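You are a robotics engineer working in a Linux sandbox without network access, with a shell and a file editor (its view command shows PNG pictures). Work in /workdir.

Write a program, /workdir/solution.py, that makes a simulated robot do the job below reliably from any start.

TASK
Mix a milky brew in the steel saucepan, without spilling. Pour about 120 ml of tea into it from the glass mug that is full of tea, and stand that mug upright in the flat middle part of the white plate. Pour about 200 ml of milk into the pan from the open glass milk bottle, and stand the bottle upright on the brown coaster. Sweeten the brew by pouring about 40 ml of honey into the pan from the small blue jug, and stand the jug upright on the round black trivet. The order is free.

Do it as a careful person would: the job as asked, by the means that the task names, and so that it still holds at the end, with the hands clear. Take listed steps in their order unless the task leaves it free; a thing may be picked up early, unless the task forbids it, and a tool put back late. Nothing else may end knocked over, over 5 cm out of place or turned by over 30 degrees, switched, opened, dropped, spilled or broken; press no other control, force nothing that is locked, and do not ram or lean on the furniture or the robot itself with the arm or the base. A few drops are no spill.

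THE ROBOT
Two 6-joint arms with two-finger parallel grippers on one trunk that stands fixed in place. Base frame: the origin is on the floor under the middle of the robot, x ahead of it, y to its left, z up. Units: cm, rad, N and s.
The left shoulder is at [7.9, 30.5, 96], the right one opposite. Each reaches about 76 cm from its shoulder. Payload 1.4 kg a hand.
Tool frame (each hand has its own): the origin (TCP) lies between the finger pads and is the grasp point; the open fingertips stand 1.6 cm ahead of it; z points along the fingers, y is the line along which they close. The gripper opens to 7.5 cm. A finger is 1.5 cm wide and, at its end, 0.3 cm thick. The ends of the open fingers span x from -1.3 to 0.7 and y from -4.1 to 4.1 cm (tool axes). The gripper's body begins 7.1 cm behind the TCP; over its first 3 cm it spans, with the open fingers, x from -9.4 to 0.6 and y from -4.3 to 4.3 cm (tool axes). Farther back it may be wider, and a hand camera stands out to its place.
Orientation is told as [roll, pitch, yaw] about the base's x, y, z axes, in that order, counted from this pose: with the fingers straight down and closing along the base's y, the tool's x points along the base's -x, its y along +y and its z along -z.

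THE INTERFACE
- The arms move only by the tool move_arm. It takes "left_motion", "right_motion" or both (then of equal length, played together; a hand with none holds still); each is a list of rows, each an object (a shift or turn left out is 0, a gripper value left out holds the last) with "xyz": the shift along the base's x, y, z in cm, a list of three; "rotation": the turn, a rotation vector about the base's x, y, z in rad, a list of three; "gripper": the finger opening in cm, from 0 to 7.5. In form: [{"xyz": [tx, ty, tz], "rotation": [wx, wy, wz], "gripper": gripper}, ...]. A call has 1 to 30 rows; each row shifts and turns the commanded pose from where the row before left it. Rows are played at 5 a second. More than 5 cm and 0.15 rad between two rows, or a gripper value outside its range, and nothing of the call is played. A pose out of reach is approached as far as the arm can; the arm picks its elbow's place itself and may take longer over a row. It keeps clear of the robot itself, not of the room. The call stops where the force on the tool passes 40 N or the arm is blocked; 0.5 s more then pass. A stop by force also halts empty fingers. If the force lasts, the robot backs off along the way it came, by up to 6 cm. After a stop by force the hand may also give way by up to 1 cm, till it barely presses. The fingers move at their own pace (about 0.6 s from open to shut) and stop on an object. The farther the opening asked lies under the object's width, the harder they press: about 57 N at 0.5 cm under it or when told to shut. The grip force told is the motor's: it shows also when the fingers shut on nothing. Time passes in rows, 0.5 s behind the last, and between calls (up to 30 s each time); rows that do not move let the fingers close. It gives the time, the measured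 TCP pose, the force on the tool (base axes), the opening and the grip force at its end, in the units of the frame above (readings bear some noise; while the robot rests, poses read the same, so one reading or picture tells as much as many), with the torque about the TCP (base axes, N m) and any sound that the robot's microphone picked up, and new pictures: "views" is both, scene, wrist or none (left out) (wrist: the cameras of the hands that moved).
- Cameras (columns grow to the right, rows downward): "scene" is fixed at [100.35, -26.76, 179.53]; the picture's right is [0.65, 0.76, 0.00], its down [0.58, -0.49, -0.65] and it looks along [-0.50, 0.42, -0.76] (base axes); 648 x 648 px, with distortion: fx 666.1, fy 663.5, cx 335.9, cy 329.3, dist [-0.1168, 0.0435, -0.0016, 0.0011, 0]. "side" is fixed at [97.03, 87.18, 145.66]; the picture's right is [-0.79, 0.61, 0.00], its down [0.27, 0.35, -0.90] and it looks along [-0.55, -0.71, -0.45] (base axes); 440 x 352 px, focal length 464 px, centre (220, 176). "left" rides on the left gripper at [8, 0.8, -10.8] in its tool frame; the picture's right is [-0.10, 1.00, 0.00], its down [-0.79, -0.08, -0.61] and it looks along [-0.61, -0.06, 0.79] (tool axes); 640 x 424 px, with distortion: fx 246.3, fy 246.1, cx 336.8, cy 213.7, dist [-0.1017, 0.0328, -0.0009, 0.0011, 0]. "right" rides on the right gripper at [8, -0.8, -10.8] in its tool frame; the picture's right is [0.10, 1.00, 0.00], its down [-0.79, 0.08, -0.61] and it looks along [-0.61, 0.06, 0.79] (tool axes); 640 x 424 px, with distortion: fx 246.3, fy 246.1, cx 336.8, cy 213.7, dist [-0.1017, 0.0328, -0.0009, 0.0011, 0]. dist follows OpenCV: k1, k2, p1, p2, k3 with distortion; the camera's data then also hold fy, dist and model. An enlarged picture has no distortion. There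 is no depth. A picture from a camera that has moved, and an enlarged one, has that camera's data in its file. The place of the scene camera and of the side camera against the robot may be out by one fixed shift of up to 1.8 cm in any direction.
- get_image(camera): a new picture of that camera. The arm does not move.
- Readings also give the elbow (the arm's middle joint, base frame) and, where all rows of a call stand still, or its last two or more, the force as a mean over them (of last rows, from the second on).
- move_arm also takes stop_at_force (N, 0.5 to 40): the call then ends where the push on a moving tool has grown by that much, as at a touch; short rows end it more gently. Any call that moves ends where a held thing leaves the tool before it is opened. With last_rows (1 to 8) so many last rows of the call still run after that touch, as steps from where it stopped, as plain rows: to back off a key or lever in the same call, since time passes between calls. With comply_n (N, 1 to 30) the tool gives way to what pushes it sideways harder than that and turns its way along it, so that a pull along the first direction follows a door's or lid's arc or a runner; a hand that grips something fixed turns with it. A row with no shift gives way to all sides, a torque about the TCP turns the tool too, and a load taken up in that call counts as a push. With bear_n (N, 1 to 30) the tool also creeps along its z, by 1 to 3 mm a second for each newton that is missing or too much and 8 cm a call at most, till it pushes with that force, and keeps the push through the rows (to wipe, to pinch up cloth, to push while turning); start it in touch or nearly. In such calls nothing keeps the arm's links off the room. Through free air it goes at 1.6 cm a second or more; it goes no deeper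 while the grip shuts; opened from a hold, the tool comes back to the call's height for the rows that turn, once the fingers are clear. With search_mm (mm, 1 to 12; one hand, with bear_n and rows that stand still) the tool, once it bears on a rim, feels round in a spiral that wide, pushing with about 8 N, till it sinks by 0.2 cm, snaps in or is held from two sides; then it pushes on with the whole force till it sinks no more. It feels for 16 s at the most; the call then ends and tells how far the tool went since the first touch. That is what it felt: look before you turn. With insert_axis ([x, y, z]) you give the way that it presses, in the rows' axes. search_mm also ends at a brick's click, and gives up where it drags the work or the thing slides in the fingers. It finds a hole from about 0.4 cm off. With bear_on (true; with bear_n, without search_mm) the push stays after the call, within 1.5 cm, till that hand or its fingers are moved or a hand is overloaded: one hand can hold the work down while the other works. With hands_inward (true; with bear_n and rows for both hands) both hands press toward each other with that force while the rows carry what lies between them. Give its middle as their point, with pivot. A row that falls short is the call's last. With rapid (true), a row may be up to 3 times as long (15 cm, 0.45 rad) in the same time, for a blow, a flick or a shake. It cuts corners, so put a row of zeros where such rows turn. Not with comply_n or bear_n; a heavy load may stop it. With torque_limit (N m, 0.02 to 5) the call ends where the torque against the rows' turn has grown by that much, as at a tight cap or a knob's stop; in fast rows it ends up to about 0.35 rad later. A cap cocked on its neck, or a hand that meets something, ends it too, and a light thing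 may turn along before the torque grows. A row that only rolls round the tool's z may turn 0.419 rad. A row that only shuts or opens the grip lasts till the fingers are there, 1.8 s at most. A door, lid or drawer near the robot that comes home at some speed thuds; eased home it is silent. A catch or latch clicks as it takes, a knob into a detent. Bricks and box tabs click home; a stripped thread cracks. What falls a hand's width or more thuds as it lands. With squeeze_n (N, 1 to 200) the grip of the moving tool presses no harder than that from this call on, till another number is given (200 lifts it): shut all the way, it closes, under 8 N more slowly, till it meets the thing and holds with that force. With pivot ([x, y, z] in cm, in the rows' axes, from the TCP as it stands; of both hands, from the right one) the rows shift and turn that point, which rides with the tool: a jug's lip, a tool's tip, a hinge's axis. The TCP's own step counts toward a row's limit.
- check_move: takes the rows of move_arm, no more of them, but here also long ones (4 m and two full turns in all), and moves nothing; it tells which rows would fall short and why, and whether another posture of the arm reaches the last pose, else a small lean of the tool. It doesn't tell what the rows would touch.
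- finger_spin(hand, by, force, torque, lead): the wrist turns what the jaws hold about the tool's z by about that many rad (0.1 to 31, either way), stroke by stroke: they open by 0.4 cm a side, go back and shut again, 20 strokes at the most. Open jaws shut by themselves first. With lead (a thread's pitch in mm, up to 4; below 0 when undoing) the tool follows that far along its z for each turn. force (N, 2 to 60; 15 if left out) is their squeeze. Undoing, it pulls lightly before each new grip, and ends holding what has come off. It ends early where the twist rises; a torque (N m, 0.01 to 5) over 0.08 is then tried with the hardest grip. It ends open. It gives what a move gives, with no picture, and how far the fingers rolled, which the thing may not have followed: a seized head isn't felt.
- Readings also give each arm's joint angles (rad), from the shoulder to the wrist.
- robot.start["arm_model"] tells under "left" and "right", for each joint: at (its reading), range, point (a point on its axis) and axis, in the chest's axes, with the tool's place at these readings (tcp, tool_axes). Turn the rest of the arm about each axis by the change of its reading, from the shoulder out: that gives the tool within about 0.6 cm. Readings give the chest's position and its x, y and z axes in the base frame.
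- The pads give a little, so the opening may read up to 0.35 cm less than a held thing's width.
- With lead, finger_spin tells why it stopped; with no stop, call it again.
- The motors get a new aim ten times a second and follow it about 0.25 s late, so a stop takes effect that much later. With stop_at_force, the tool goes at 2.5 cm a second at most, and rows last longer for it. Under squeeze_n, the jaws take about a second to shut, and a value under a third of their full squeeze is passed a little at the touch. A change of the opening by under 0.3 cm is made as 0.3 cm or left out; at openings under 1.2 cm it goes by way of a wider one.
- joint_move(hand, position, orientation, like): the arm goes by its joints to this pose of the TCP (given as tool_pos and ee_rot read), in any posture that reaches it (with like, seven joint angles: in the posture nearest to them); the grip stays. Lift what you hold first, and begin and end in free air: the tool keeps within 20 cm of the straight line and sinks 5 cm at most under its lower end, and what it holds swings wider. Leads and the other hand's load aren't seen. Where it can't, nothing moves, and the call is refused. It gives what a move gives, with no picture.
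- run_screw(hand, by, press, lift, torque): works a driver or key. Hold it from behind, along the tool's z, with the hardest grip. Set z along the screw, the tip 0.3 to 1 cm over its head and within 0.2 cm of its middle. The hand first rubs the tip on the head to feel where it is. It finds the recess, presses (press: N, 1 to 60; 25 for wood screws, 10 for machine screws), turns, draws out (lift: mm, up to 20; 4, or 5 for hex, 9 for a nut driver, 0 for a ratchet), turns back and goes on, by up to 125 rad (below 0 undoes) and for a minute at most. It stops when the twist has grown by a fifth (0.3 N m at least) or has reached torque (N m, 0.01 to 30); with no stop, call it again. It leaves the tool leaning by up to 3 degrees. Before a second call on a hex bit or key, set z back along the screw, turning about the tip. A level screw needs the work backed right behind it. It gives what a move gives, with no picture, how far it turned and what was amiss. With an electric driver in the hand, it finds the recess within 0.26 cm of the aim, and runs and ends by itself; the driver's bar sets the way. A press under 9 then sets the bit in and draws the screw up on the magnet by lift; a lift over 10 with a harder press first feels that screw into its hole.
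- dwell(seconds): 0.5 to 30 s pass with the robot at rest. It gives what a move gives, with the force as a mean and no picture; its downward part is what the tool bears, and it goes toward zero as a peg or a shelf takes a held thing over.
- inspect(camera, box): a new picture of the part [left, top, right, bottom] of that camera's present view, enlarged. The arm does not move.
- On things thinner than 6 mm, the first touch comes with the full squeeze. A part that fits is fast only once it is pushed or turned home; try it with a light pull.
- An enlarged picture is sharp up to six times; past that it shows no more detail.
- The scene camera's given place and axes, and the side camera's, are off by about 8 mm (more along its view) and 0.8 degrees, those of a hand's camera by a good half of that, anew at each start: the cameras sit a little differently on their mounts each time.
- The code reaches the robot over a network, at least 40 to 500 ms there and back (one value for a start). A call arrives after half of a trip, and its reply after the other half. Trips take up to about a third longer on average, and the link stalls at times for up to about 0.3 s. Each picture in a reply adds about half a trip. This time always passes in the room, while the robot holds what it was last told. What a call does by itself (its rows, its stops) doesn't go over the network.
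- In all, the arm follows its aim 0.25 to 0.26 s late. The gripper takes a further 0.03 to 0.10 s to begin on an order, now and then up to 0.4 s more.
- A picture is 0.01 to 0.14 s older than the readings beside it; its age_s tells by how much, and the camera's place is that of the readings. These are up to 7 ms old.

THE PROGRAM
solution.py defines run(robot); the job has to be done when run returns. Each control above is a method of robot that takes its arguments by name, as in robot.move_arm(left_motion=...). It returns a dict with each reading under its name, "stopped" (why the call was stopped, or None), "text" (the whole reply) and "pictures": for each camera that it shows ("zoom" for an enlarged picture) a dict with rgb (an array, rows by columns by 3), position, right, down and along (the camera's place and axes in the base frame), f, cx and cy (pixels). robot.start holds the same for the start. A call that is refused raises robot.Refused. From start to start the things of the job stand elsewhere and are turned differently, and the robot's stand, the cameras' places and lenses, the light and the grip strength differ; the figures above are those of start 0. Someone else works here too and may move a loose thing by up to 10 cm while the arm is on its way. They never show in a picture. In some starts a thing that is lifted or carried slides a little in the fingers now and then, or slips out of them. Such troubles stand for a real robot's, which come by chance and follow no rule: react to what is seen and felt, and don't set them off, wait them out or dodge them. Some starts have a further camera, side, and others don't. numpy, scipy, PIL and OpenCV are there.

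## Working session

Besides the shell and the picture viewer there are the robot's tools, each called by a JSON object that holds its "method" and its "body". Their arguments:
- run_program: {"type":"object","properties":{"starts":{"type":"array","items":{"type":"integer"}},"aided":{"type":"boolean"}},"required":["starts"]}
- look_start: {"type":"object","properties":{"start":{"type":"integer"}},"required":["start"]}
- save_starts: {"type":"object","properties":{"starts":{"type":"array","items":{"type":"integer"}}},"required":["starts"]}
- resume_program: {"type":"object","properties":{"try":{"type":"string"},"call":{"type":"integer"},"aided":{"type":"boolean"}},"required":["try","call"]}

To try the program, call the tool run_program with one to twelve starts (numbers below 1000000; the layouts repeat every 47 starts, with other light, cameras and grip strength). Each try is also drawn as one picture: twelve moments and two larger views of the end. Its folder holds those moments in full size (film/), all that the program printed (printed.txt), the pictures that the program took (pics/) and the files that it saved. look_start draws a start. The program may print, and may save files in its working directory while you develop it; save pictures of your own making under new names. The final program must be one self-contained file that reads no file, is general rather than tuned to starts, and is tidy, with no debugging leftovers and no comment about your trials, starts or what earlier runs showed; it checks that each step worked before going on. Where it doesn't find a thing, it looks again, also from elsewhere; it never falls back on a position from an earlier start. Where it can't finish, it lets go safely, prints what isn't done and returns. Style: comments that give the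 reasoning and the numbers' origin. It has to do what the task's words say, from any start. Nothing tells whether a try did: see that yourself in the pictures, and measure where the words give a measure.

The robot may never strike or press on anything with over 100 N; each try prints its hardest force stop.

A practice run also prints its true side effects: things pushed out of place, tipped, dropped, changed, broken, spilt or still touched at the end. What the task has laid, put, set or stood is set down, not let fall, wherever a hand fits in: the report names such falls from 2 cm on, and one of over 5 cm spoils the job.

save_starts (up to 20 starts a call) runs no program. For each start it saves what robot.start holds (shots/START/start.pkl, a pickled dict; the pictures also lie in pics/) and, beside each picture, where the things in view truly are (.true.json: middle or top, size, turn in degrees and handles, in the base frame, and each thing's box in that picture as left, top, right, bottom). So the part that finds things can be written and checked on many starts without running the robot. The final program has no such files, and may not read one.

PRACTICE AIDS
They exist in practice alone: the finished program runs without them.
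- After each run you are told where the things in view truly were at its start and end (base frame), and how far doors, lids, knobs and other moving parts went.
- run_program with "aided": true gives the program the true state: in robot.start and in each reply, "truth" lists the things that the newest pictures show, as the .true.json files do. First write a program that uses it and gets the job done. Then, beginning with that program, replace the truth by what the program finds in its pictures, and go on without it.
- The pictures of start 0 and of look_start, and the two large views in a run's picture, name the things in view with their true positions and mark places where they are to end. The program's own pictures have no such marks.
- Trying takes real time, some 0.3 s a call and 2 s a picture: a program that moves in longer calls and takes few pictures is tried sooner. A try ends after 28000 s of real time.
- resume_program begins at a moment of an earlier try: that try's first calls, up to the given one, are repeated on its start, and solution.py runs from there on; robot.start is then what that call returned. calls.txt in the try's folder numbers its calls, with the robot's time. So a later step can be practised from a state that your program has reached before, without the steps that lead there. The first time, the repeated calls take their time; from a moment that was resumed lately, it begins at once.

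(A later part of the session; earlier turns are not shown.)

```bash
cd /workdir; cat src/c_shapes.py src/e_plan.py
```

```text
# ---------------------------------------------------------------- the things' shapes

def circle(z, radius, count):
    return heading((np.arange(count) + 0.5) * 2 * np.pi / count) * radius + z * UP


class Shape:
    """A body of revolution about z, with its origin under its foot and its handle toward x.

    wall:   (z, radius) up the outside.
    rings:  edges that run round it, as (z, radius, roundness, part). The edge is the outline of a
            torus with that minor radius: its outer one, or its inner one if the value is negative.
            `part` tells whether "all" of it shows or only the "near" or "far" half.
    handle: (radius, z) along the handle's middle; `girth` is its half thickness and half width.
    spout:  how far the rim is drawn out opposite the handle, and over what angle.
    inside: (z, radius) up the cavity.
    """

    def __init__(self, wall, rings, glass=False, flat=False, handle=None, girth=None, spout=None, inside=None):
        self.wall, self.rings, self.glass, self.flat = spline(wall, 40), rings, glass, flat
        self.handle = None if handle is None else spline(handle, 20)
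        self.girth, self.spout = girth, spout
        self.inside = None if inside is None else spline(inside, 60)
        self.height = max([self.wall[-1, 0]] + [z + abs(round_) for z, _, round_, _ in rings])
        self.width = self.wall[:, 1].max()
        self._distances = self._distance_table()

    def radius(self, z):
        return np.interp(z, *self.wall.T)

    def _distance_table(self):
        """Signed distance to the body over (radius, z), in steps of 1 mm."""
        r, z = np.meshgrid(np.arange(0, 30, 0.1), np.arange(0, 40, 0.1), indexing="ij")
        solid = (r <= self.radius(z)) & (z <= self.height)
        return (distance_transform_edt(~solid) - distance_transform_edt(solid)) * 0.1

    def handle_gap(self, points):
        """Distance of points (in the shape's frame) from the handle."""
        if self.handle is None:
            return np.full(points.shape[:-1], 99.0)
        thick, wide = self.girth
        flat = ((points[..., None, ::2] - self.handle) ** 2).sum(-1).min(-1)
        return np.sqrt(flat + np.maximum(np.abs(points[..., 1]) - (wide - thick), 0) ** 2) - thick

    def body_gap(self, points):
        i = np.minimum(np.hypot(points[..., 0], points[..., 1]) * 10 + 0.5, 299).astype(int)
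        return self._distances[i, np.clip(points[..., 2] * 10 + 0.5, 0, 399).astype(int)]

    def gap(self, points):
        gap = self.body_gap(points)
        if self.handle is not None:
            near = (np.abs(points[..., 1]) < 9) & (points[..., 0] > 0)
            gap[near] = np.minimum(gap[near], self.handle_gap(points[near]))
        return gap

    def balls(self):
        """Points of the surface, about 2 cm apart, in the form of hand_balls."""
        heights = np.linspace(0, self.height, int(self.height / 2) + 2)
        points = np.vstack([circle(z, self.radius(z), 10) for z in heights])
        balls = np.c_[points, np.zeros(len(points))]
        if self.handle is not None:
            balls = np.vstack([balls, [(r, 0, z, self.girth[1]) for r, z in self.handle[::3]]])
        return balls

    def outline(self, eye):
        """Points and tangents of the edges seen from `eye`, all in the shape's frame."""
        parts = [] if self.flat else self._sides(eye)
        parts += [self._ring(eye, *ring) for ring in self.rings]
        if self.handle is not None:
            middle = np.insert(self.handle, 1, 0, axis=1)
            along = unit(np.gradient(middle, axis=0))
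            across = unit(np.cross(along, middle - eye))
            half = np.hypot(self.girth[0] * np.hypot(across[:, 0], across[:, 2]), self.girth[1] * across[:, 1])
            parts += [(middle + side * half[:, None] * across, along) for side in (-1, 1)]
        points, tangents = (np.vstack(column) for column in zip(*parts))
        seen = np.ones(len(points), bool)
        if not self.flat:
            rays = points[:, None] + unit(eye - points)[:, None] * np.arange(0.5, 20, 0.5)[:, None]
            hidden = ((self.body_gap(rays) < -0.25) & (rays[..., 2] > 0)).any(1)
            from_above = (points[:, 2] > self.height - 0.6) & (eye[2] > self.height)
            seen = ~hidden | from_above | (self.glass & (points[:, 2] > self.height - 2.5))
        self.last_groups = np.concatenate([np.full(len(a), i) for i, (a, b) in enumerate(parts)])[seen]  # DEV
        return points[seen], unit(tangents[seen])

    def _sides(self, eye):
        """The two lines along which sight grazes the wall."""
        z, r = self.wall.T
        slope = np.gradient(r, z)
        cosine = (r + slope * (eye[2] - z)) / np.hypot(*eye[:2])
        z, r, slope, cosine = (column[np.abs(cosine) < 0.97] for column in (z, r, slope, cosine))
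        parts = []
        for side in (-1, 1):
            out = heading(azimuth_of(eye) + side * np.arccos(cosine))
            points = out * r[:, None] + z[:, None] * UP
            plain = (z < self.height - 2.3) | (out[:, 0] > -0.6) | (self.spout is None)
            parts.append((points[plain], np.cross(out - slope[:, None] * UP, points - eye)[plain]))
        return parts

    def _ring(self, eye, z, r, roundness, part):
        points = circle(z, r, 40)
        if self.spout and z > self.height / 2:
            points[:, :2] *= 1 + self.spout_bulge(azimuth_of(points))[:, None] / r
        along = np.roll(points, -1, 0) - np.roll(points, 1, 0)
        across = unit(np.cross(along, eye - points)) * np.sign(eye[2] - z)
        near = points[:, :2] @ eye[:2] > r * r
        shown = {"all": near | True, "near": near, "far": ~near}[part]
        return (points + roundness * across)[shown], along[shown]

    def spout_bulge(self, azimuth):
        out, angle = self.spout or (0, 1)
        return out * np.exp(-(wrap(azimuth - np.pi) / angle) ** 2)


SHAPES = {
    "mug": Shape(wall=[(0.3, 3.2), (3, 3.18), (5, 3.22), (8, 3.42), (10, 3.68), (11.9, 4.0)],
                 rings=[(11.95, 3.86, 0.14, "all"), (0.3, 2.9, 0.3, "near")], glass=True,
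                 handle=[(3.9, 9.4), (5.4, 9.45), (6.0, 9.0), (5.8, 7.3), (4.95, 5.5), (3.5, 4.7)], girth=(0.4, 0.6),
                 inside=[(0.6, 2.9), (3, 2.92), (5, 2.96), (8, 3.16), (10, 3.42), (12.1, 3.75)]),
    "bottle": Shape(wall=[(0.8, 3.6), (8, 3.6), (10.1, 3.38), (13.2, 2.62), (16.3, 1.88), (18.6, 1.85)],
                    rings=[(18.6, 1.65, 0.2, "all"), (17.1, 1.9, 0.12, "near"), (0.7, 2.9, 0.7, "near")], glass=True,
                    inside=[(0.6, 3.0), (1.2, 3.35), (8, 3.35), (10.1, 3.13), (13.2, 2.37), (16.3, 1.6), (18.8, 1.5)]),
    "jug": Shape(wall=[(0.4, 2.8), (1.5, 3.3), (3.4, 3.75), (5.5, 3.42), (7.75, 2.98), (9.7, 3.08)],
                 rings=[(9.8, 2.92, 0.17, "all"), (0.4, 2.35, 0.4, "near")], spout=(0.85, 0.42),
                 handle=[(3.3, 8.25), (4.6, 8.7), (6.2, 8.1), (7.08, 6.4), (6.5, 4.5), (5.2, 3.1), (4, 2.6)],
                 girth=(0.43, 0.62),
                 inside=[(0.5, 2.5), (1.5, 2.97), (3.4, 3.42), (5.5, 3.1), (7.75, 2.66), (10, 2.78)]),
    "pan": Shape(wall=[(1.0, 8.2), (2, 8.5), (4, 8.65), (8.2, 8.8)],
                 rings=[(8.6, 9.33, 0.07, "all"), (1.0, 7.2, 1.0, "near")],
                 handle=[(9.3, 7.5), (13.3, 8.7), (16, 9.6), (20, 10.6), (27, 11.5)], girth=(0.85, 1.2)),
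    "plate": Shape(wall=[(0, 6), (1.7, 10)], rings=[(1.75, 9.85, 0.15, "all")], flat=True),
    "coaster": Shape(wall=[(0, 5), (0.6, 5)], rings=[(0.5, 4.9, 0.1, "far"), (0.1, 4.9, 0.1, "near")], flat=True),
    "trivet": Shape(wall=[(0, 8.5), (1.8, 8.5)], rings=[(1.4, 8.1, 0.4, "all")], flat=True),
}


class Job(NamedTuple):
    liquid: str
    millilitres: float
    mat: str
    seat: float    # height at which the vessel stands on its mat
    leeway: float  # how far from the mat's middle it may be put
    grip: float    # height at which it is gripped
    pitches: tuple  # the hand's pitches that suit that grip, degrees
    steepest: float  # the largest tilt that the pour may need, degrees


JOBS = {
    "mug": Job("tea", 120, "plate", 0.8, 0.0, 6.3, (26, 30), 80),
    "bottle": Job("milk", 200, "coaster", 0.6, 0.0, 10.6, (10, 18), 95),
    "jug": Job("honey", 40, "trivet", 1.8, 3.2, 8.2, (16, 22, 30), 80),
}


# ---------------------------------------------------------------- planning

AMPLE = 3.0  # more clearance than this (cm) makes a way no better
AZIMUTHS = np.arange(-170, 181, 10) * DEG


def things_gap(things, points, radii):
    """Least distance of each set of balls (..., n, 3) from the things."""
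    gap = np.full(points.shape[:-2], AMPLE)
    for name, pose in things.items():
        gap = np.minimum(gap, (SHAPES[name].gap((points - pose.p) @ pose.R) - radii).min(-1))
    return gap


def without(things, *names):
    return {name: pose for name, pose in things.items() if name not in names}


class Mover:
    """One hand, with or without a vessel in it; `hold` is the vessel's pose in the tool frame."""

    def __init__(self, hand, vessel=None, hold=None, opening=OPEN):
        self.hand, self.vessel, self.hold = hand, vessel, hold
        self.balls = hand_balls(hand, opening)
        self.load = None if vessel is None else SHAPES[vessel].balls()

    def clearance(self, tools, things, resting_on=None):
        """For each way (the last axis of the stack `tools`): its least room to the arm's limits,
        the worktop and the things. `resting_on` names what the load may touch, besides the worktop."""
        tools = tools.full()
        room, arm = posture(self.hand, tools)
        room = np.minimum(room.min(-1), AMPLE)
        live = room > 0
        tools, arm = tools.at(live), arm[live]
        points = tools.carry(self.balls[:, :3])
        gaps = [things_gap(things, arm, ARM_BALL), things_gap(things, points, self.balls[:, 3]),
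                1.5 * (points[..., 2] - self.balls[:, 3] - COUNTER).min(-1)]
        if self.vessel:
            points = (tools @ self.hold).carry(self.load[:, :3])
            gaps.append(things_gap(without(things, *resting_on or ()), points, self.load[:, 3]))
            if resting_on is None:
                gaps.append(points[..., 2].min(-1) - COUNTER)
        room = np.array(room)
        room[live] = np.minimum(room[live], np.minimum.reduce(gaps).min(-1))
        return room

    def tool_for(self, vessel_pose):
        return vessel_pose @ self.hold.inverse()

    def route(self, start, end, things):
        """The way from `start` to `end` that keeps clear best: direct, or lifted and drawn in."""
        ends = min(self.clearance(chain(start, end), things), 2.5)
        best, best_room = None, -np.inf
        for rise, draw in [(0, 0), (4, 0), (8, 0), (8, 6), (13, 0), (13, 6), (13, 14), (19, 6), (19, 14), (25, 14)]:
            level = min(start.p[2], end.p[2]) + rise
            stops = [start]
            for pose in (start, end):
                inward = unit((shoulder(self.hand) - pose.p) * [1, 1, 0])
                inward *= np.clip(np.linalg.norm(pose.p - shoulder(self.hand)) - 50, 0, draw)
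                stops.append(pose.shifted(max(level - pose.p[2], 0) * UP + inward))
            stops = stops + [end] if rise else [start, end]
            legs = [sweep(self.hand, a, b, 8 + int(np.linalg.norm(b.p - a.p) / 2)) for a, b in zip(stops, stops[1:])]
            room = self.clearance(chain(*legs), things)
            if room > best_room:
                best, best_room = legs, room
            if room > ends - 0.2:
                break
        return best, best_room


def ideal_hold(vessel, handle_angle, pitch):
    """The vessel's pose in the tool frame for a grip across its axis, with its handle
    `handle_angle` round from the fingers' direction. The mug is gripped 0.5 cm short of its
    axis, or its handle would meet the palm."""
    short = 0.5 if vessel == "mug" else 0.0
    tool = Pose(np.array([-short, 0, JOBS[vessel].grip]), tool_axes(0, pitch))
    return tool.inverse() @ upright(np.zeros(3), handle_angle)


def slides(tools, offsets, count=5):
    """Straight ways that end at `tools` and begin `offsets` (back, up) from them."""
    tools = tools.full()
    back = -heading(azimuth_of(tools.R[..., 2]))
    shift = back * offsets[0] + UP * offsets[1]
    return Pose(tools.p[..., None, :] + shift[..., None, :] * np.linspace(1, 0, count)[:, None],
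                tools.R[..., None, :, :])


def ways_in(vessel):
    """Where (back, up) the open hand may begin its way onto the vessel, and end its way off it.
    The mug's rim is wider than the hand opens, so the hand has to pass under it."""
    return [(8.5, 2.0), (7.5, 0.5)] if vessel == "mug" else [(9.0, 3.0), (7.0, 6.0), (3.0, 7.0)]


def fits_round(hand, vessel, hold):
    """Clearance between the vessel's handle and the hand, on the way in and when shut."""
    shape, tool = SHAPES[vessel], hold.inverse()
    gaps = []
    for opening, way in [(OPEN, slides(tool, ways_in(vessel)[0])), (2 * shape.radius(JOBS[vessel].grip), tool)]:
        balls = hand_balls(hand, opening)
        gaps.append((shape.handle_gap(way.carry(balls[:, :3])) - balls[:, 3]).min())
    return min(gaps)


class Pour(NamedTuple):
    """Tilting a vessel over the pan."""
    lip: np.ndarray    # the point of its rim that the liquid leaves by, in its own frame
    toward: float      # azimuth of the stream
    over: np.ndarray   # the point of the worktop under the lip
    tilts: np.ndarray
    heights: np.ndarray  # of the lip at those tilts

    def vessel_at(self, tilt):
        toward = np.asarray(self.toward)
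        R = turn(np.cross(UP, heading(toward)), tilt) @ turn(UP, toward - azimuth_of(self.lip))
        height = np.asarray(np.interp(tilt, self.tilts, self.heights))
        return Pose(self.over + height[..., None] * UP - R @ self.lip, R)


LIP_SHORT = 2.0  # the lip stays this far short of the pan's middle, as the stream arcs forward


def lip_point(vessel, azimuth):
    shape = SHAPES[vessel]
    z, r = shape.inside[-1]
    return heading(azimuth) * (r + shape.spout_bulge(azimuth)) + z * UP


def lip_heights(vessel, tilts):
    """The lowest heights of the lip at which the vessel stays 2 cm above the pan's rim."""
    lip, pan = lip_point(vessel, np.pi), SHAPES["pan"]
    points = (SHAPES[vessel].balls()[:, :3] - lip) @ np.swapaxes(turn([0, -1, 0], tilts), -1, -2)
    over_pan = np.hypot(points[..., 0] + LIP_SHORT, points[..., 1]) < pan.width + 3
    return pan.height + 2 + np.where(over_pan, -points[..., 2], 0.5).max(-1).clip(0.5)


def plan_pour(mover, things):
    """The best way to tilt the held vessel over the pan, and its clearance."""
    vessel, pan = mover.vessel, things["pan"].p
    tilts = np.linspace(0, JOBS[vessel].steepest, 9) * DEG
    heights = lip_heights(vessel, tilts)
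    # The jug pours by its spout. The others pour to either side of the fingers, so that the
    # wrist rolls and their weight bears on both pads instead of twisting between them.
    fingers = azimuth_of(mover.hold.R[2])
    sides = [np.pi] if SHAPES[vessel].spout else fingers + np.array([90, -90, 65, -65]) * DEG
    best, best_worth, best_room = None, -np.inf, -np.inf
    for (rank, side), extra in itertools.product(enumerate(sides), (0, 2.5)):
        toward = AZIMUTHS[:, None]
        pours = Pour(lip_point(vessel, side), toward, pan - LIP_SHORT * heading(toward), tilts, heights + extra)
        tools = mover.tool_for(pours.vessel_at(tilts))
        room = mover.clearance(tools, without(things, vessel))
        worth = np.minimum(room, 2.0) - 0.2 * (rank // 2) - 0.15 * extra - 0.3 * strain(mover.hand, tools.at((slice(None), 0)))
        i = worth.argmax()
        if worth[i] > best_worth:
            best, best_worth, best_room = pours._replace(toward=AZIMUTHS[i], over=pours.over[i, 0]), worth[i], room[i]
    return best, best_room


def strain(hand, tools):
    """How far the fingers point away from the arm's own direction (rad); ties go to the least."""
    return np.abs(wrap(azimuth_of(tools.R[..., 2]) - azimuth_of(tools.p - shoulder(hand))))


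class Setdown(NamedTuple):
    spot: np.ndarray  # from the mat's origin to the vessel's
    yaw: float
    way_in: tuple     # (back, up) from where the vessel is brought down
    way_out: tuple    # (back, up) to where the open hand leaves


def plan_setdown(mover, things):
    """The best way to stand the held vessel on its mat, and its clearance."""
    job, rest = JOBS[mover.vessel], without(things, mover.vessel)
    offsets = np.vstack([np.zeros((1, 3))] + [circle(0, job.leeway * k, 8) for k in (0.5, 1) if job.leeway])
    spots = offsets + job.seat * UP
    tools = mover.tool_for(upright(things[job.mat].p + spots[:, None], AZIMUTHS))
    ins, outs = [(0.0, 5.0), (4.0, 3.5)], ways_in(mover.vessel)
    room_in = np.array([mover.clearance(slides(tools, way, 3), rest, [job.mat]) for way in ins])
    room_out = np.array([Mover(mover.hand).clearance(slides(tools, way, 4), rest) for way in outs])
    room = np.minimum(room_in.max(0), room_out.max(0))
    worth = np.minimum(room, 2.2) - 0.2 * np.linalg.norm(offsets, axis=1)[:, None] - 0.3 * strain(mover.hand, tools)
    i, j = np.unravel_index(worth.argmax(), worth.shape)

    def first_good(rooms):
        return int(np.argmax(rooms[:, i, j] >= min(rooms[:, i, j].max(), 2.0)))

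    return Setdown(spots[i], AZIMUTHS[j], ins[first_good(room_in)], outs[first_good(room_out)]), room[i, j]


class Grasp(NamedTuple):
    worth: float
    hand: str
    hold: Pose
    way_in: tuple
    rooms: tuple = ()  # DEV


def plan_grasps(vessel, things):
    """Grasps of the vessel, best first, judged by the tightest place on the whole errand."""
    pose, rest, grasps = things[vessel], without(things, vessel), []
    has_handle = SHAPES[vessel].handle is not None
    # Handles go between the fingers or under one of them, toward the palm. The jug's spout
    # then points away from the hand.
    angles = np.pi + np.arange(-50, 51, 10) * DEG if has_handle else AZIMUTHS
    for hand, pitch in itertools.product(SIDE, JOBS[vessel].pitches):
        later = None
        for angle in angles:
            hold = ideal_hold(vessel, angle, pitch * DEG)
            tool = pose @ hold.inverse()
            snug = fits_round(hand, vessel, hold)
            rooms = [Mover(hand).clearance(slides(tool, way), rest) for way in ways_in(vessel)]
            room = min(max(rooms), posture(hand, tool.shifted(4 * UP))[0])
            if snug < 0.15 or room < 0.3:
                continue
            if later is None or has_handle:
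                mover = Mover(hand, vessel, hold)
                later = plan_setdown(mover, things)[1]
                later = (later, plan_pour(mover, things)[1] if later > 0 else later)
            worth = min(room, *later, 2.0) + 0.15 * room + min(snug, 0.6) - 0.3 * strain(hand, tool)
            way = ways_in(vessel)[int(np.argmax(np.array(rooms) >= min(max(rooms), 2.0)))]
            grasps.append(Grasp(float(worth), hand, hold, way, np.round([pitch, wrap(angle - np.pi) / DEG, azimuth_of(tool.R[:, 2]) / DEG, snug, room, *later], 1)))
    return sorted(grasps, key=lambda grasp: -grasp.worth)
```

```bash
cd /workdir; cat dev/lib0.py dev/t4.py dev/truthmap.py dev/build.sh dev/mk.sh dev/common.py dev/mont.py
```

```text
import numpy as np, pickle, json, time
import cv2
from scipy.spatial.transform import Rotation as Rot
R_DOWN=np.diag([-1.,1.,-1.])
SIDE={'left':1.,'right':-1.}
def rot(v): return Rot.from_rotvec(v).as_matrix()
def rx(a): return rot([a,0,0])
def ry(a): return rot([0,a,0])
def rz(a): return rot([0,0,a])
def rotvec(R): return Rot.from_matrix(R).as_rotvec()
def aim(az,pitch,roll=0.):
    "tool z at azimuth az, pitched down by pitch; camera below"
    return rz(az)@ry(np.pi/2+pitch)@rz(roll)
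WR=np.array([4.4,0,16.63])
def fk(hand,a):
    "a: geometric angles (azimuth, q2,q3,q4, yaw, roll)"
    p=np.array([6,30*SIDE[hand],96.]);R=rz(a[0]);p=p+R@[2,0,0]
    R=R@ry(a[1]);e=p+R@[0,0,26.4]
    R=R@ry(a[2]);w4=e+R@[-6,0,24.5]
    R=R@ry(a[3]);w=w4+R@[0,0,7.4]
    R=R@rx(a[4])@rz(a[5])
    return w+R@WR,R,(p,e,w4,w)
LO=np.array([-2.5,-1.536,0.035,-1.536,-1.536,-2.059]);HI=np.array([2.5,2.059,3.054,1.536,1.536,2.059])
def ik(hand,p,R):
    w=p-R@WR-[6,30*SIDE[hand],96.]
    a0=np.arctan2(w[1],w[0]);M=rz(-a0)@R
    a4=np.arcsin(np.clip(-M[1,2],-1,1));pit=np.arctan2(M[0,2],M[2,2])%(2*np.pi)
    a5=np.arctan2(M[1,0],M[1,1])
    x=np.hypot(w[0],w[1])-2-7.4*np.sin(pit);z=w[2]-7.4*np.cos(pit)
    L1,L2=26.4,np.hypot(6,24.5);off=np.arctan2(6,24.5)
    c=(x*x+z*z-L1*L1-L2*L2)/(2*L1*L2)
    if abs(c)>1: return None
    b=np.arccos(c);a1=np.arctan2(x,z)-np.arctan2(L2*np.sin(b),L1+L2*np.cos(b))
    a2=b+off
    return np.array([a0,a1,a2,pit-a1-a2,a4,a5])
def ok(a,m=0.): return a is not None and (a>LO+m).all() and (a<HI-m).all()
def angles(hand,q):
    s=-SIDE[hand]
    return np.array([s*q[0],q[1],q[3],q[4],s*(q[5]-np.pi/2),s*q[6]])
def pose(r,hand):
    return np.array(r[hand+'_tool_pos']),Rot.from_euler('xyz',r[hand+'_ee_rot']).as_matrix()@R_DOWN
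def project(c,P):
    d=np.asarray(P,float)-c['position'];z=d@c['along'];x=d@c['right']/z;y=d@c['down']/z
    k=c.get('dist')
    if k is not None:
        r2=x*x+y*y;g=1+k[0]*r2+k[1]*r2*r2
        x,y=x*g+2*k[2]*x*y+k[3]*(r2+2*x*x),y*g+k[2]*(r2+2*y*y)+2*k[3]*x*y
    return np.stack([c['cx']+c['f']*x,c['cy']+c.get('fy',c['f'])*y],-1)
class Bot:
    def __init__(s,robot):
        s.r=robot;s.last=robot.start;s.cmd={h:pose(robot.start,h) for h in SIDE};s.pics=dict(robot.start['pictures']);s.log=[]
    def rows(s,hand,poses,step=3.,turn=.1):
        p,R=s.cmd[hand];out=[]
        for q,S in poses:
            w=rotvec(S@R.T);n=int(max(1,np.ceil(np.linalg.norm(q-p)/step),np.ceil(np.linalg.norm(w)/turn)))
            out+=[{'xyz':((q-p)/n).tolist(),'rotation':(w/n).tolist()} for _ in range(n)];p,R=np.array(q,float),S
        s.cmd[hand]=(p,R);return out
    def move(s,hand,poses,step=3.,turn=.1,grip=None,**kw):
        rows=s.rows(hand,poses,step,turn)
        if grip is not None: rows[0]['gripper']=grip
        for i in range(0,len(rows),30):
            r=s.r.move_arm(**{hand+'_motion':rows[i:i+30]},**kw);s.last=r
            for k in r:
                if 'reach' in k: print('REACH',r[k])
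            if r['stopped']: print('STOP',r['stopped']);s.cmd[hand]=pose(r,hand);break
        p,R=pose(r,hand)
        print(hand,'t',r['time_s'],'at',p,'err',(p-s.cmd[hand][0]).round(2),np.degrees(rotvec(R@s.cmd[hand][1].T)).round(1),'F',r[hand+'_contact_force'],r[hand+'_torque'],r[hand+'_grip_width'],r[hand+'_grasp_force'])
        return r
    def jmove(s,hand,p,R,**kw):
        a=ik(hand,*s.cmd[hand]);b=ik(hand,np.array(p,float),R)
        assert ok(b),b
        n=int(np.ceil(np.abs(b-a).max()/.06))+1
        return s.move(hand,[fk(hand,a+(b-a)*t)[:2] for t in np.linspace(0,1,n+1)[1:]],step=4.9,turn=.14,**kw)
    def snap(s,cam,tag=''):
        r=s.r.get_image(camera=cam);s.pics[cam]=r['pictures'][cam]
        s.log.append(dict(tag=tag,cam=cam,pic=s.pics[cam],read={k:v for k,v in s.last.items() if k!='pictures'},truth=r.get('truth')))
        return s.pics[cam]
    def zoom(s,cam,P,half,tag=''):
        c=s.pics[cam];H,W=c['rgb'].shape[:2]
        if cam in SIDE:
            p,R=pose(s.last,cam);c=dict(c);c0=s.r.start['pictures'][cam];p0,R0=pose(s.r.start,cam)
            c['position']=p+R@R0.T@(c0['position']-p0)
            for k in('right','down','along'):c[k]=R@R0.T@c0[k]
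        u,v=project(c,P);h=half*c['f']/np.linalg.norm(np.array(P)-c['position']);w=h*W/H
        box=[int(np.clip(x,0,m)) for x,m in zip([u-w,v-h,u+w,v+h],[W,H,W,H])]
        try: r=s.r.inspect(camera=cam,box=box)
        except s.r.Refused as e: print('refused',e,box);return None
        z=r['pictures']['zoom'];s.log.append(dict(tag=tag,cam=cam+'_zoom',pic=z,box=box,read={k:v for k,v in s.last.items() if k!='pictures'},truth=r.get('truth')))
        return z
    def save(s): pickle.dump(s.log,open('log.pkl','wb'))
def things(truth):
    T={}
    for t in truth:
        n={'glass mug':'mug','steel saucepan':'pan','glass milk bottle':'bottle','milk jug':'jug','white plate':'plate','coaster':'coaster','trivet':'trivet'}.get(t['name'])
        if not n or n in T: continue
        c=np.array(t.get('centre',t.get('top')),float);y=np.radians(t['yaw']);d=np.array([np.cos(y),np.sin(y),0])
        c=c-d*{'mug':1.2,'pan':9.2,'jug':2.0}.get(n,0);c[2]=90
        T[n]=(c,y)
    return T
import sys
def run(robot):
    import traceback
    out=sys.stdout;sys.stdout=open('out.txt','w');b=Bot(robot)
    try: main(robot,b)
    except Exception: traceback.print_exc(file=sys.stdout);traceback.print_exc(file=out,limit=-2)
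    b.save();sys.stdout.close();sys.stdout=out
from sol import *
import json,sys,time
exec(open('truthmap.py').read())
np.set_printoptions(precision=1,suppress=True,linewidth=200)
def tm(s): return truth_map(json.load(open(f'../shots/{s}/pics/000_scene.true.json'))['things'])
if __name__=='__main__':
  for s in eval(sys.argv[1]):
    T=tm(s);out=f'{s:2d}';t0=time.time()
    for v in sys.argv[2].split(','):
        g=plan_grasps(v,T)
        out+=f' | {v} '+(f'{g[0].hand[0]} {g[0].worth:.1f} {g[0].rooms}' if g else 'NONE')
        T[v]=T[JOBS[v].mat].shifted(JOBS[v].seat*UP)
    print(out,f'{time.time()-t0:.0f}s',flush=True)
NAMES={'glass mug':'mug','steel saucepan':'pan','glass milk bottle':'bottle','milk jug':'jug','white plate':'plate','coaster':'coaster','trivet':'trivet'}
def truth_map(truth):
    T={}
    for t in truth:
        n=NAMES.get(t['name'])
        if not n or n in T: continue
        c=np.array(t.get('centre',t.get('top')),float);y=np.radians(t['yaw'])
        c=c-heading(y)*{'mug':1.2,'pan':9.2,'jug':1.85}.get(n,0);c[2]=t['foot_top_z'][0] if 'foot_top_z' in t else 90
        T[n]=upright(c,y)
    return T
#!/bin/bash
cd /workdir/src; cat [a-g]_*.py > ../dev/sol.py; cat ../dev/sol.py "${@/#/../dev/}" > ../solution.py
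#!/bin/bash
cd /workdir/dev; cat "$@" > ../solution.py
import pickle, json, numpy as np, os
def load(s):
    return pickle.load(open(f'/workdir/shots/{s}/start.pkl','rb'))
def truth(s):
    T={}
    for c in ['scene','side','left','right']:
        p=f'/workdir/shots/{s}/pics/000_{c}.true.json'
        if not os.path.exists(p): continue
        for t in json.load(open(p))['things']:
            k=t['name']+('_top' if 'top' in t else '')
            T.setdefault(k,dict(t))
            if 'box' in t: T[k]['box_'+c]=t['box']
    return T
import pickle,sys,cv2,numpy as np,glob
def last(s): return sorted(glob.glob(f'/workdir/runs/*_start{s}'))[-1]
def montage(items,out,cols=3,w=640):
    ims=[]
    for tag,rgb in items:
        im=rgb[:,:,::-1].copy();im=cv2.resize(im,(w,int(im.shape[0]*w/im.shape[1])),interpolation=cv2.INTER_AREA if im.shape[1]>w else cv2.INTER_CUBIC)
        cv2.putText(im,tag,(5,18),0,.6,(0,255,0),2);ims.append(im)
    rows=[]
    for i in range(0,len(ims),cols):
        r=ims[i:i+cols];H=max(x.shape[0] for x in r)
        r=[np.vstack([x,np.zeros((H-x.shape[0],w,3),np.uint8)]) for x in r]
        r+=[np.zeros((H,w,3),np.uint8)]*(cols-len(r));rows.append(np.hstack(r))
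    cv2.imwrite(out,np.vstack(rows))
if __name__=='__main__':
    d=sys.argv[1];d=last(d) if d.isdigit() else d
    L=pickle.load(open(d+'/log.pkl','rb'));sel=eval(sys.argv[2]) if len(sys.argv)>2 else range(len(L))
    cols=int(sys.argv[3]) if len(sys.argv)>3 else 3;w=int(sys.argv[4]) if len(sys.argv)>4 else 640
    print(d,len(L))
    montage([(f"{i} {L[i]['cam']} {L[i]['tag']}",L[i]['pic']['rgb'][::-1,::-1] if L[i]['cam'][0] in 'lr' else L[i]['pic']['rgb']) for i in sel if i<len(L)],'/workdir/viz/m.png',cols,w)
```

```bash
cd /workdir; cat dev/vis0.py dev/t2.py dev/t3.py dev/p1.py dev/rect.py; cat dev/o1.txt dev/o2.txt
```

```text
import numpy as np, cv2
from lib0 import rot,rz,rx,ry,rotvec,pose,SIDE
UP=np.array([0,0,1.])
def unit(v): return v/(np.linalg.norm(v,axis=-1,keepdims=True)+1e-12)
class View:
    def __init__(s,pic):
        s.rgb=pic['rgb'];s.eye=np.array(pic['position'],float);s.axes=np.array([pic['right'],pic['down'],pic['along']],float)
        s.f=np.array([pic['f'],pic.get('fy',pic['f'])]);s.c=np.array([pic['cx'],pic['cy']])-.5
        s.dist=pic.get('dist');s.size=np.array(s.rgb.shape[1::-1]);s.mask=None;s._b={}
    def project(s,P):
        d=(P-s.eye)@s.axes.T;xy=d[...,:2]/np.maximum(d[...,2:],1e-3)
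        if s.dist is not None:
            k1,k2,p1,p2=s.dist[:4];x,y=xy[...,0],xy[...,1];r2=np.minimum(x*x+y*y,4);g=1+k1*r2+k2*r2*r2
            xy=np.stack([x*g+2*p1*x*y+p2*(r2+2*x*x),y*g+p1*(r2+2*y*y)+2*p2*x*y],-1)
        return xy*s.f+s.c
    def scale(s,P): return s.f[0]/max((P-s.eye)@s.axes[2],1)
    def tone(s,blur):
        b=round(blur*4)/4
        if b not in s._b: s._b[b]=cv2.GaussianBlur(np.log(s.rgb.astype(np.float32)+15),(0,0),b)
        return s._b[b]
    def sample(s,img,uv):
        m=uv.reshape(-1,uv.shape[-2],2).astype(np.float32)
        return cv2.remap(img,m,None,cv2.INTER_LINEAR,borderMode=cv2.BORDER_REPLICATE).reshape(uv.shape[:-1]+img.shape[2:])
    def sees(s,uv): return ((uv>2)&(uv<s.size-3)).all(-1)
def ring(z,r,n=36):
    a=(np.arange(n)+.5)*2*np.pi/n
    return np.stack([r*np.cos(a),r*np.sin(a),z+0*a],-1)
def smooth(pts,n):
    from scipy.interpolate import PchipInterpolator as P
    pts=np.array(pts,float);t=np.r_[0,np.cumsum(np.linalg.norm(np.diff(pts,axis=0),axis=1))]
    return P(t,pts)(np.linspace(0,t[-1],n))
class Shape:
    def __init__(s,wall,rings,clear=False,handle=None,grip=(.5,.7),spout=None):
        s.wall=smooth(wall,40) if wall else None;s.rings=rings;s.clear=clear;s.spout=spout
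        s.handle=None if handle is None else smooth(handle,20);s.grip=grip
    def radius(s,z): return np.interp(z,s.wall[:,0],s.wall[:,1],left=0,right=0)
    def outline(s,eye):
        P=[];T=[];G=[]
        if s.wall is not None:
            z,r=s.wall.T;k=np.gradient(r,z);c=(r+k*(eye[2]-z))/np.hypot(*eye[:2]);ok=np.abs(c)<.97
            for sg in(-1,1):
                a=np.arctan2(eye[1],eye[0])+sg*np.arccos(c[ok]);p=np.stack([r[ok]*np.cos(a),r[ok]*np.sin(a),z[ok]],-1)
                n=np.stack([np.cos(a),np.sin(a),-k[ok]],-1)
                keep=np.ones(len(p),bool) if not s.spout else (p[:,2]<7.6)|(np.cos(a)>-.6)
                P.append(p[keep]);T.append(np.cross(n,p-eye)[keep]);G.append(np.nonzero(ok)[0][keep])
        for i,(z,r,part) in enumerate(s.rings):
            p=ring(z,r,40)
            if s.spout and z>9:
                a=np.arctan2(p[:,1],-p[:,0]);b=np.exp(-(a/s.spout[2])**2);p[:,:2]*=(1+s.spout[0]*b/r)[:,None];p[:,2]+=s.spout[1]*b
            t=np.roll(p,-1,0)-np.roll(p,1,0);near=(p[:,:2]@eye[:2]>r*r)
            keep={'all':np.ones(len(p),bool),'near':near,'far':~near}[part]
            P.append(p[keep]);T.append(t[keep]);G.append(np.full(keep.sum(),100+i))
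        if s.handle is not None:
            p=np.stack([s.handle[:,0],0*s.handle[:,0],s.handle[:,1]],-1);t=unit(np.gradient(p,axis=0));n=unit(np.cross(t,p-eye))
            w=np.sqrt(s.grip[0]**2*(1-n[:,1]**2)+s.grip[1]**2*n[:,1]**2)[:,None]
            for sg in(-1,1):P.append(p+sg*w*n);T.append(t);G.append(200+np.arange(len(p)))
        P,T,G=np.vstack(P),unit(np.vstack(T)),np.concatenate(G)
        if s.wall is not None and not s.clear:
            Q=P[:,None]+unit(eye-P)[:,None]*np.arange(.5,20,.5)[:,None]
            keep=~(np.hypot(Q[...,0],Q[...,1])<s.radius(Q[...,2])-.15).any(1)|(P[:,2]>s.wall[-1,0]-.3)&(G<200)
            P,T,G=P[keep],T[keep],G[keep]
        return P,T,G
def normals(v,X,T):
    uv=v.project(X);t=unit(v.project(X+.02*T)-uv);return uv,np.stack([t[:,1],-t[:,0]],-1)
def evidence(v,uv,n,t,blur):
    along=np.stack([-n[:,1],n[:,0]],-1);step=t[1]-t[0];tt=np.r_[t[0]-step,t,t[-1]+step]
    q=uv[:,None,None]+along[:,None,None]*(np.array([-2,0,2.])*blur)[None,:,None,None]+n[:,None,None]*tt[None,None,:,None]
    c=v.sample(v.tone(blur),q).mean(1);g=np.linalg.norm(c[:,2:]-c[:,:-2],axis=-1)/(2*step)*blur
    return g*g/(g*g+.045**2)*v.sees(q[:,1,1:-1])
def fit(v,outline,p,R,sig,reach,mid,final=.04):
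    "outline(eye_obj)->P,T,G ; pose p,R; mid: pivot in object frame; reach in cm"
    p=np.array(p,float);mid=np.array(mid,float);tot=np.zeros(6);sig=np.array(sig,float)+1e-6;k=v.scale(p+R@mid)
    for rch in np.geomspace(reach,min(reach,max(3*final,2.5/k)),6):
        P,T,G=outline(R.T@(v.eye-p));X=p+P@R.T;c=p+R@mid;uv,n=normals(v,X,T@R.T)
        ok=v.sees(uv);X,uv,n,G=X[ok],uv[ok],n[ok],G[ok]
        g=np.stack([((v.project(X+.01*e)-uv)*n).sum(1)/.01 for e in np.eye(3)],-1);J=np.hstack([g,np.cross(X-c,g)])
        s=rch*k/2;blur=float(np.clip(s/3,.75,3));t=np.arange(-3*s,3*s+1e-6,max(blur*.6,s/8));E=evidence(v,uv,n,t,blur)
        d=np.zeros(6)
        for it in range(8):
            K=np.exp(-.5*((t-(J@d)[:,None])/(s*(1-.06*it)))**2);L=E*K;m=L.sum(1)/K.sum(1).clip(1e-6)
            w=m/(m+.15);y=(L@t)/(L.sum(1)+1e-9);w=w/(s*s*2)
            d=np.linalg.solve(J.T@(w[:,None]*J)+np.diag(sig**-2),J.T@(w*y)-tot/sig**2)
        tot+=d;R=rot(d[3:])@R;p=c+d[:3]-R@mid
    sc=np.array([np.interp(a,t,e) for a,e in zip(J@d,E)])
    return p,R,sc.mean(),dict(G=G,res=(y-J@d),w=w,uv=uv,n=n,sc=sc,X=X,g=g)
def draw(v,outline,p,R,im=None,col=(0,255,0)):
    if im is None: im=v.rgb[:,:,::-1].copy()
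    P,T,G=outline(R.T@(v.eye-p))
    for u in v.project(p+P@R.T):
        if np.abs(u).max()<3000: cv2.circle(im,(int(u[0]*16),int(u[1]*16)),20,col,-1,cv2.LINE_AA,4)
    return im
PAR=dict(
 mug=dict(wall=[(.25,3.17),(3,3.18),(5,3.22),(8,3.42),(10,3.68),(12,4.0)],rings=[(12.0,3.9,'all'),(.1,3.08,'near')],clear=True,handle=[(3.9,9.7),(5.3,9.8),(6,9.3),(5.8,7.3),(4.9,5.6),(3.5,4.8)],grip=(.4,.6)),
 bottle=dict(wall=[(.8,3.6),(8,3.6),(10.1,3.38),(13.2,2.62),(16.3,1.88),(18.6,1.85)],rings=[(18.7,1.75,'all'),(17.1,2.0,'near'),(.25,3.4,'near')],clear=True),
 jug=dict(wall=[(.3,2.75),(1.5,3.3),(3.4,3.75),(5.5,3.42),(7.75,2.98),(9.7,3.08)],rings=[(9.75,3.05,'all'),(.1,2.65,'near')],handle=[(3.3,8.25),(4.6,8.7),(6.2,8.1),(7.08,6.4),(6.5,4.5),(5.2,3.1),(4,2.6)],grip=(.43,.7),spout=(.9,.15,.42)),
 pan=dict(wall=[(.5,7.6),(1.5,8.2),(4,8.55),(8,8.8)],rings=[(8.6,9.4,'all'),(8.4,8.7,'far')],handle=[(13,9.5),(16,10.4),(20,11.2),(27,11.8)],grip=(.6,1.2)),
 plate=dict(wall=None,rings=[(1.8,10,'all')]),
 coaster=dict(wall=None,rings=[(.6,5,'far'),(.05,5,'near')]),
 trivet=dict(wall=None,rings=[(1.65,8.5,'far'),(1.2,8.5,'near'),(1.7,7.6,'near'),(1.3,7.6,'far')]),
)
MID=dict(mug=6,bottle=9,jug=5,pan=6,plate=1.8,coaster=.3,trivet=1.5)
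from vis0 import *
from lib0 import things
from rect import rect,hcat
from mont import *
import json,sys
def coarse(v,outline,p,R,rng=2.8,step=.1):
    P,Tn,G=outline(R.T@(v.eye-p));uv,nn=normals(v,p+P@R.T,Tn@R.T);k=v.scale(p)
    t=np.arange(-1.5*rng*k,1.5*rng*k,1.5);E=evidence(v,uv,nn,t,2.)
    g=np.arange(-rng,rng,step);A=np.stack(np.meshgrid(g,g),-1).reshape(-1,2)
    sc=E[np.arange(len(E)),np.clip(((A*k@nn.T-t[0])/1.5).round().astype(int),0,len(t)-1)].mean(1)
    a=A[sc.argmax()];return p+a[0]*v.axes[0]+a[1]*v.axes[1]
def tr(s): return things(json.load(open(f'../shots/{s}/pics/000_scene.true.json'))['things'])
def fitted(pic,n,T,sig=(1.5,1.5,1.5,.015,.015,.03),rng=2.8):
    S=Shape(**PAR[n]);v=View(pic);p,R=T[n][0],rz(T[n][1]);p0=coarse(v,S.outline,p,R,rng)
    return fit(v,S.outline,p0,R,sig,.3,[0,0,MID[n]])
if __name__=='__main__':
    L7=pickle.load(open('../runs/007_start19/log.pkl','rb'));L5=pickle.load(open('../runs/008_start5/log.pkl','rb'));L4=pickle.load(open('../runs/004_start0/zooms.pkl','rb'))
    g=lambda L,n:[l for l in L if l['tag']==n][0]['pic']
    ims=[]
    for pic,n,s in [(L4['scene','glass mug'],'mug',0),(g(L5,'mug'),'mug',5),(g(L5,'jug'),'jug',5)]:
        p,R,sc,I=fitted(pic,n,tr(s));ims.append(rect(pic,p,R[:,0],R[:,2],(-4.5,8),(-1,13),50,gain=1.3))
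    a=hcat(ims);ims=[]
    pic=L4['scene','steel saucepan'];p,R,sc,I=fitted(pic,'pan',tr(0));print(p-tr(0)['pan'][0])
    p2,_,_,_=fitted(L4['scene','milk jug'],'jug',tr(0));print(p2-tr(0)['jug'][0]);p2,_,_,_=fitted(L4['scene','glass mug'],'mug',tr(0));print(p2-tr(0)['mug'][0])
    ims.append(rect(pic,p,R[:,0],R[:,2],(-10,29),(-1,15),24,gain=1.3))
    pic=g(L5,'panh');p,R,sc,I=fitted(g(L5,'pan'),'pan',tr(5))
    ims.append(rect(pic,p,R[:,0],R[:,2],(-10,29),(-1,15),24,gain=1.3))
    b=hcat(ims);W=max(a.shape[1],b.shape[1])
    cv2.imwrite('../viz/m.png',np.vstack([np.pad(x,((0,0),(0,W-x.shape[1]),(0,0))) for x in(a,b)]))
from vis0 import *
from common import load
np.set_printoptions(precision=2,suppress=True,linewidth=200)
OUT=np.array([(1.3,4.0),(0,4.2),(-1.7,4.55),(-3.5,5.3),(-5.2,6.0)]);INN=np.array([(1.3,-.75),(0,-1.9),(-1.3,-2.9),(-2.5,-3.7)]);TIP=[1.45]
def outline(eye):
    P=[];T=[];G=[]
    for sg in(-1,1):
        z=np.linspace(1.2,-5.1,22);p=np.stack([.7+0*z,sg*np.interp(-z,-OUT[:,0],OUT[:,1]),z],-1);P.append(p);T.append(np.gradient(p,axis=0));G.append(np.arange(22))
        z=np.linspace(1.2,-2.4,14);p=np.stack([np.interp(-z,-INN[:,0],INN[:,1]),sg*3.75+0*z,z],-1);P.append(p);T.append(np.gradient(p,axis=0));G.append(30+np.arange(14))
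    return np.vstack(P),unit(np.vstack(T)),np.concatenate(G)
data=[(View(d['pictures'][h]),*pose(d,h),h,s) for s in range(60) for d in [load(s)] for h in SIDE]
for it in range(3):
    off=[];res=[];SC=[]
    for v,p,R,h,s in data:
        P,T,G=outline(0);k=v.scale(p)
        best=None
        X=p+P@R.T;uv,n=normals(v,X,T@R.T);t=np.arange(-40,40,1.);E=evidence(v,uv,n,t,1.5)
        g=np.stack([((v.project(X+.01*e)-uv)*n).sum(1)/.01 for e in R.T],-1)
        a=np.arange(-1,1.01,.1);A=np.stack(np.meshgrid(a,a,a),-1).reshape(-1,3)
        sc=E[np.arange(len(E)),np.clip((A@g.T+40).round().astype(int),0,79)].mean(1)-.02*(A**2).sum(1)
        p1,R1,sc,I=fit(v,outline,p+R@A[sc.argmax()],R,[.4]*3+[.005]*3,.15,[0,0,0])
        off.append(np.r_[R.T@(p1-p),np.degrees(R.T@rotvec(R1@R.T))]);SC.append(sc)
        gy=I['g']@R[:,1]*np.repeat([-1,1],36);gx=I['g']@R[:,0]
        res.append(np.where(I['G']<30,I['res']/gy,I['res']/gx))
    off=np.array(off);res=np.median(np.array(res).reshape(-1,36),0)
    print('mean',off.mean(0),'std',off.std(0),'L',off[::2].mean(0)[:3],'R',off[1::2].mean(0)[:3],'score',np.percentile(SC,[0,5,50]));print(res)
    z=np.linspace(1.2,-5.1,22);OUT[:,1]+=np.interp(-OUT[:,0],-z,res[:22]);z=np.linspace(1.2,-2.4,14);INN[:,1]+=np.interp(-INN[:,0],-z,res[22:])
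    m=off.mean(0);OUT[:,0]+=m[2];INN[:,0]+=m[2];INN[:,1]+=m[0]
print(OUT,INN);print(np.abs(off).max(0))
def main(robot,b):
    T=things(robot.start['truth']);D=np.radians
    for h in SIDE:
        p,R=b.cmd[h];b.move(h,[(np.array([p[0]-3,p[1],101]),R)])
        b.jmove(h,[27,30*SIDE[h],112],aim(0,D(30)))
        b.jmove(h,*fk(h,np.array([SIDE[h]*D(55),-1.25,2.75,.5,0,0]))[:2])
    b.snap('scene','park');b.snap('side','park')
    for n,z,half in [('jug',5,9),('mug',6,9),('bottle',9,12),('pan',6,14),('plate',1,12),('trivet',1,11),('coaster',0,7)]:
        b.zoom('scene',T[n][0]+[0,0,z],half,n)
    b.zoom('scene',T['pan'][0]+[0,-18,10],13,'panh')
    b.zoom('side',T['pan'][0]+[0,-9,7],18,'pan')
from lib0 import *
from mont import last
def rect(c,O,U,V,ur,vr,s=40,grid=True,gain=1.):
    u=np.arange(ur[0],ur[1],1/s);v=np.arange(vr[1],vr[0],-1/s)
    P=np.array(O,float)+u[None,:,None]*np.array(U)+v[:,None,None]*np.array(V)
    m=project(c,P).astype(np.float32)-.5
    im=cv2.remap(np.ascontiguousarray(c['rgb'][:,:,::-1]),m[...,0],m[...,1],cv2.INTER_CUBIC)
    im=np.clip(255*(im/255.)**(1/gain),0,255).astype(np.uint8)
    if grid:
        for a in range(int(np.ceil(ur[0])),int(ur[1])+1):
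            for b in range(int(np.ceil(vr[0])),int(vr[1])+1):
                cv2.circle(im,(int(round((a-ur[0])*s)),int(round((vr[1]-b)*s))),2 if a%5==0 or b%5==0 else 1,(0,255,0) if a and b else (0,0,255),-1)
    return im
def hcat(ims):
    H=max(i.shape[0] for i in ims);return np.hstack([np.vstack([i,np.zeros((H-i.shape[0],i.shape[1],3),np.uint8)]) for i in ims])
 0 | jug NONE 0s
 2 | jug l 0.4 [ 22.  -20.  -82.    1.2   2.5  -0.2  -0.2] 0s
 4 | jug l 0.8 [ 22.  -20.  -45.    1.2   3.   -0.   -0. ] 1s
 6 | jug l 0.9 [ 30.  -30.  -45.    0.7   3.   -0.   -0. ] 1s
 8 | jug l -13.9 [ 16.  -20.  -90.    1.    1.9 -14.6 -14.6] 0s
10 | jug l 0.7 [ 22.  -20.  -45.    1.2   3.   -0.2  -0.2] 0s
12 | jug r -1.3 [22.  20.  70.   1.2  3.  -2.3 -2.3] 0s
14 | jug r -2.7 [30.  30.  74.   0.7  3.  -3.7 -3.7] 0s
16 | jug r 0.3 [ 30.  -30.  100.    0.7   0.5  -0.1  -0.1] 2s
18 | jug l 0.2 [16.  30.  47.   0.2  2.4 -0.  -0. ] 1s
20 | jug r -17.4 [ 16.   30.   40.    0.2   2.4   3.  -18. ] 3s
22 | jug r 0.9 [30.  20.  50.   1.5  3.  -0.2 -0.2] 1s
24 | jug l 0.8 [ 22.  -20.  -68.    1.2   3.   -0.   -0. ] 1s
26 | jug r 0.8 [30.  30.  65.   0.7  2.7 -0.2 -0.2] 1s
28 | jug NONE 0s
30 | jug l 1.2 [16.  30.  40.   0.2  2.4  0.9  2.1] 1s
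32 | jug r -17.4 [ 16.   30.   40.    0.2   2.4   3.  -18. ] 3s
34 | jug r -27.1 [ 16.   30.   65.    0.2   2.4   2.5 -27.7] 1s
36 | jug NONE 0s
38 | jug l 0.6 [ 22.  -20.  -67.    1.2   3.   -0.2  -0.2] 0s
40 | jug r 0.9 [30.  20.  50.   1.5  3.  -0.2 -0.2] 2s
42 | jug r -9.8 [ 16.   30.   66.    0.2   2.4   2.7 -10.2] 3s
44 | jug r -1.6 [22.  30.  79.   0.5  2.2 -2.3 -2.3] 0s
46 | jug r -3.6 [16.  30.  48.   0.2  2.4  2.9 -4.1] 3s
 1 | jug r -1.9 [30.  30.  52.   0.7  3.  -2.9 -2.9] 0s
 3 | jug NONE 0s
 5 | jug r -17.4 [ 16.   30.   40.    0.2   2.4   3.  -18. ] 3s
 7 | jug l 0.5 [ 16.  -20.  -80.    1.    2.4  -0.2  -0.2] 0s
 9 | jug l 1.2 [ 16.  -30.  -57.    0.2   2.4   0.9   2.1] 1s
11 | jug l 0.2 [22.  30.  69.   0.5  0.8 -0.  -0. ] 0s
13 | jug l 0.3 [ 30.  -30.  -72.    0.7   0.7  -0.   -0. ] 0s
15 | jug r 0.9 [30.  20.  50.   1.5  3.  -0.2 -0.2] 1s
17 | jug r -3.6 [16.  30.  49.   0.2  2.4  2.7 -4.1] 3s
19 | jug l 0.5 [ 30.  -30.  -81.    0.7   1.8  -0.   -0. ] 0s
21 | jug r 0.8 [30.  30.  67.   0.7  3.  -0.2 -0.2] 1s
23 | jug r -9.7 [ 16.   30.   40.    0.2   2.4   2.7 -10.2] 4s
25 | jug r -3.6 [16.  30.  40.   0.2  2.4  3.  -4.1] 3s
27 | jug l 0.8 [ 30.  -30.  -50.    0.7   3.   -0.   -0. ] 1s
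29 | jug r -17.4 [ 16.   30.   40.    0.2   2.4   3.  -18. ] 3s
31 | jug l 1.2 [16.  30.  40.   0.2  2.4  0.9  2.1] 1s
33 | jug l 1.3 [16.  30.  34.   0.2  2.4  0.9  2.1] 2s
35 | jug l 0.6 [ 22.  -20.  -70.    1.2   2.6  -0.   -0. ] 0s
37 | jug r -17.5 [ 16.   30.   64.    0.2   2.3   3.  -18. ] 2s
39 | jug r 2.5 [22.  30.  40.   0.5  3.   2.4  1.7] 1s
41 | jug r -0.9 [16.  20.  50.   1.   2.4 -1.8 -1.8] 0s
43 | jug l 0.4 [ 30.  -30.  -72.    0.7   1.   -0.   -0. ] 0s
45 | jug l 1.0 [ 30.   30.  -19.    0.7   3.   -0.   -0. ] 2s
```

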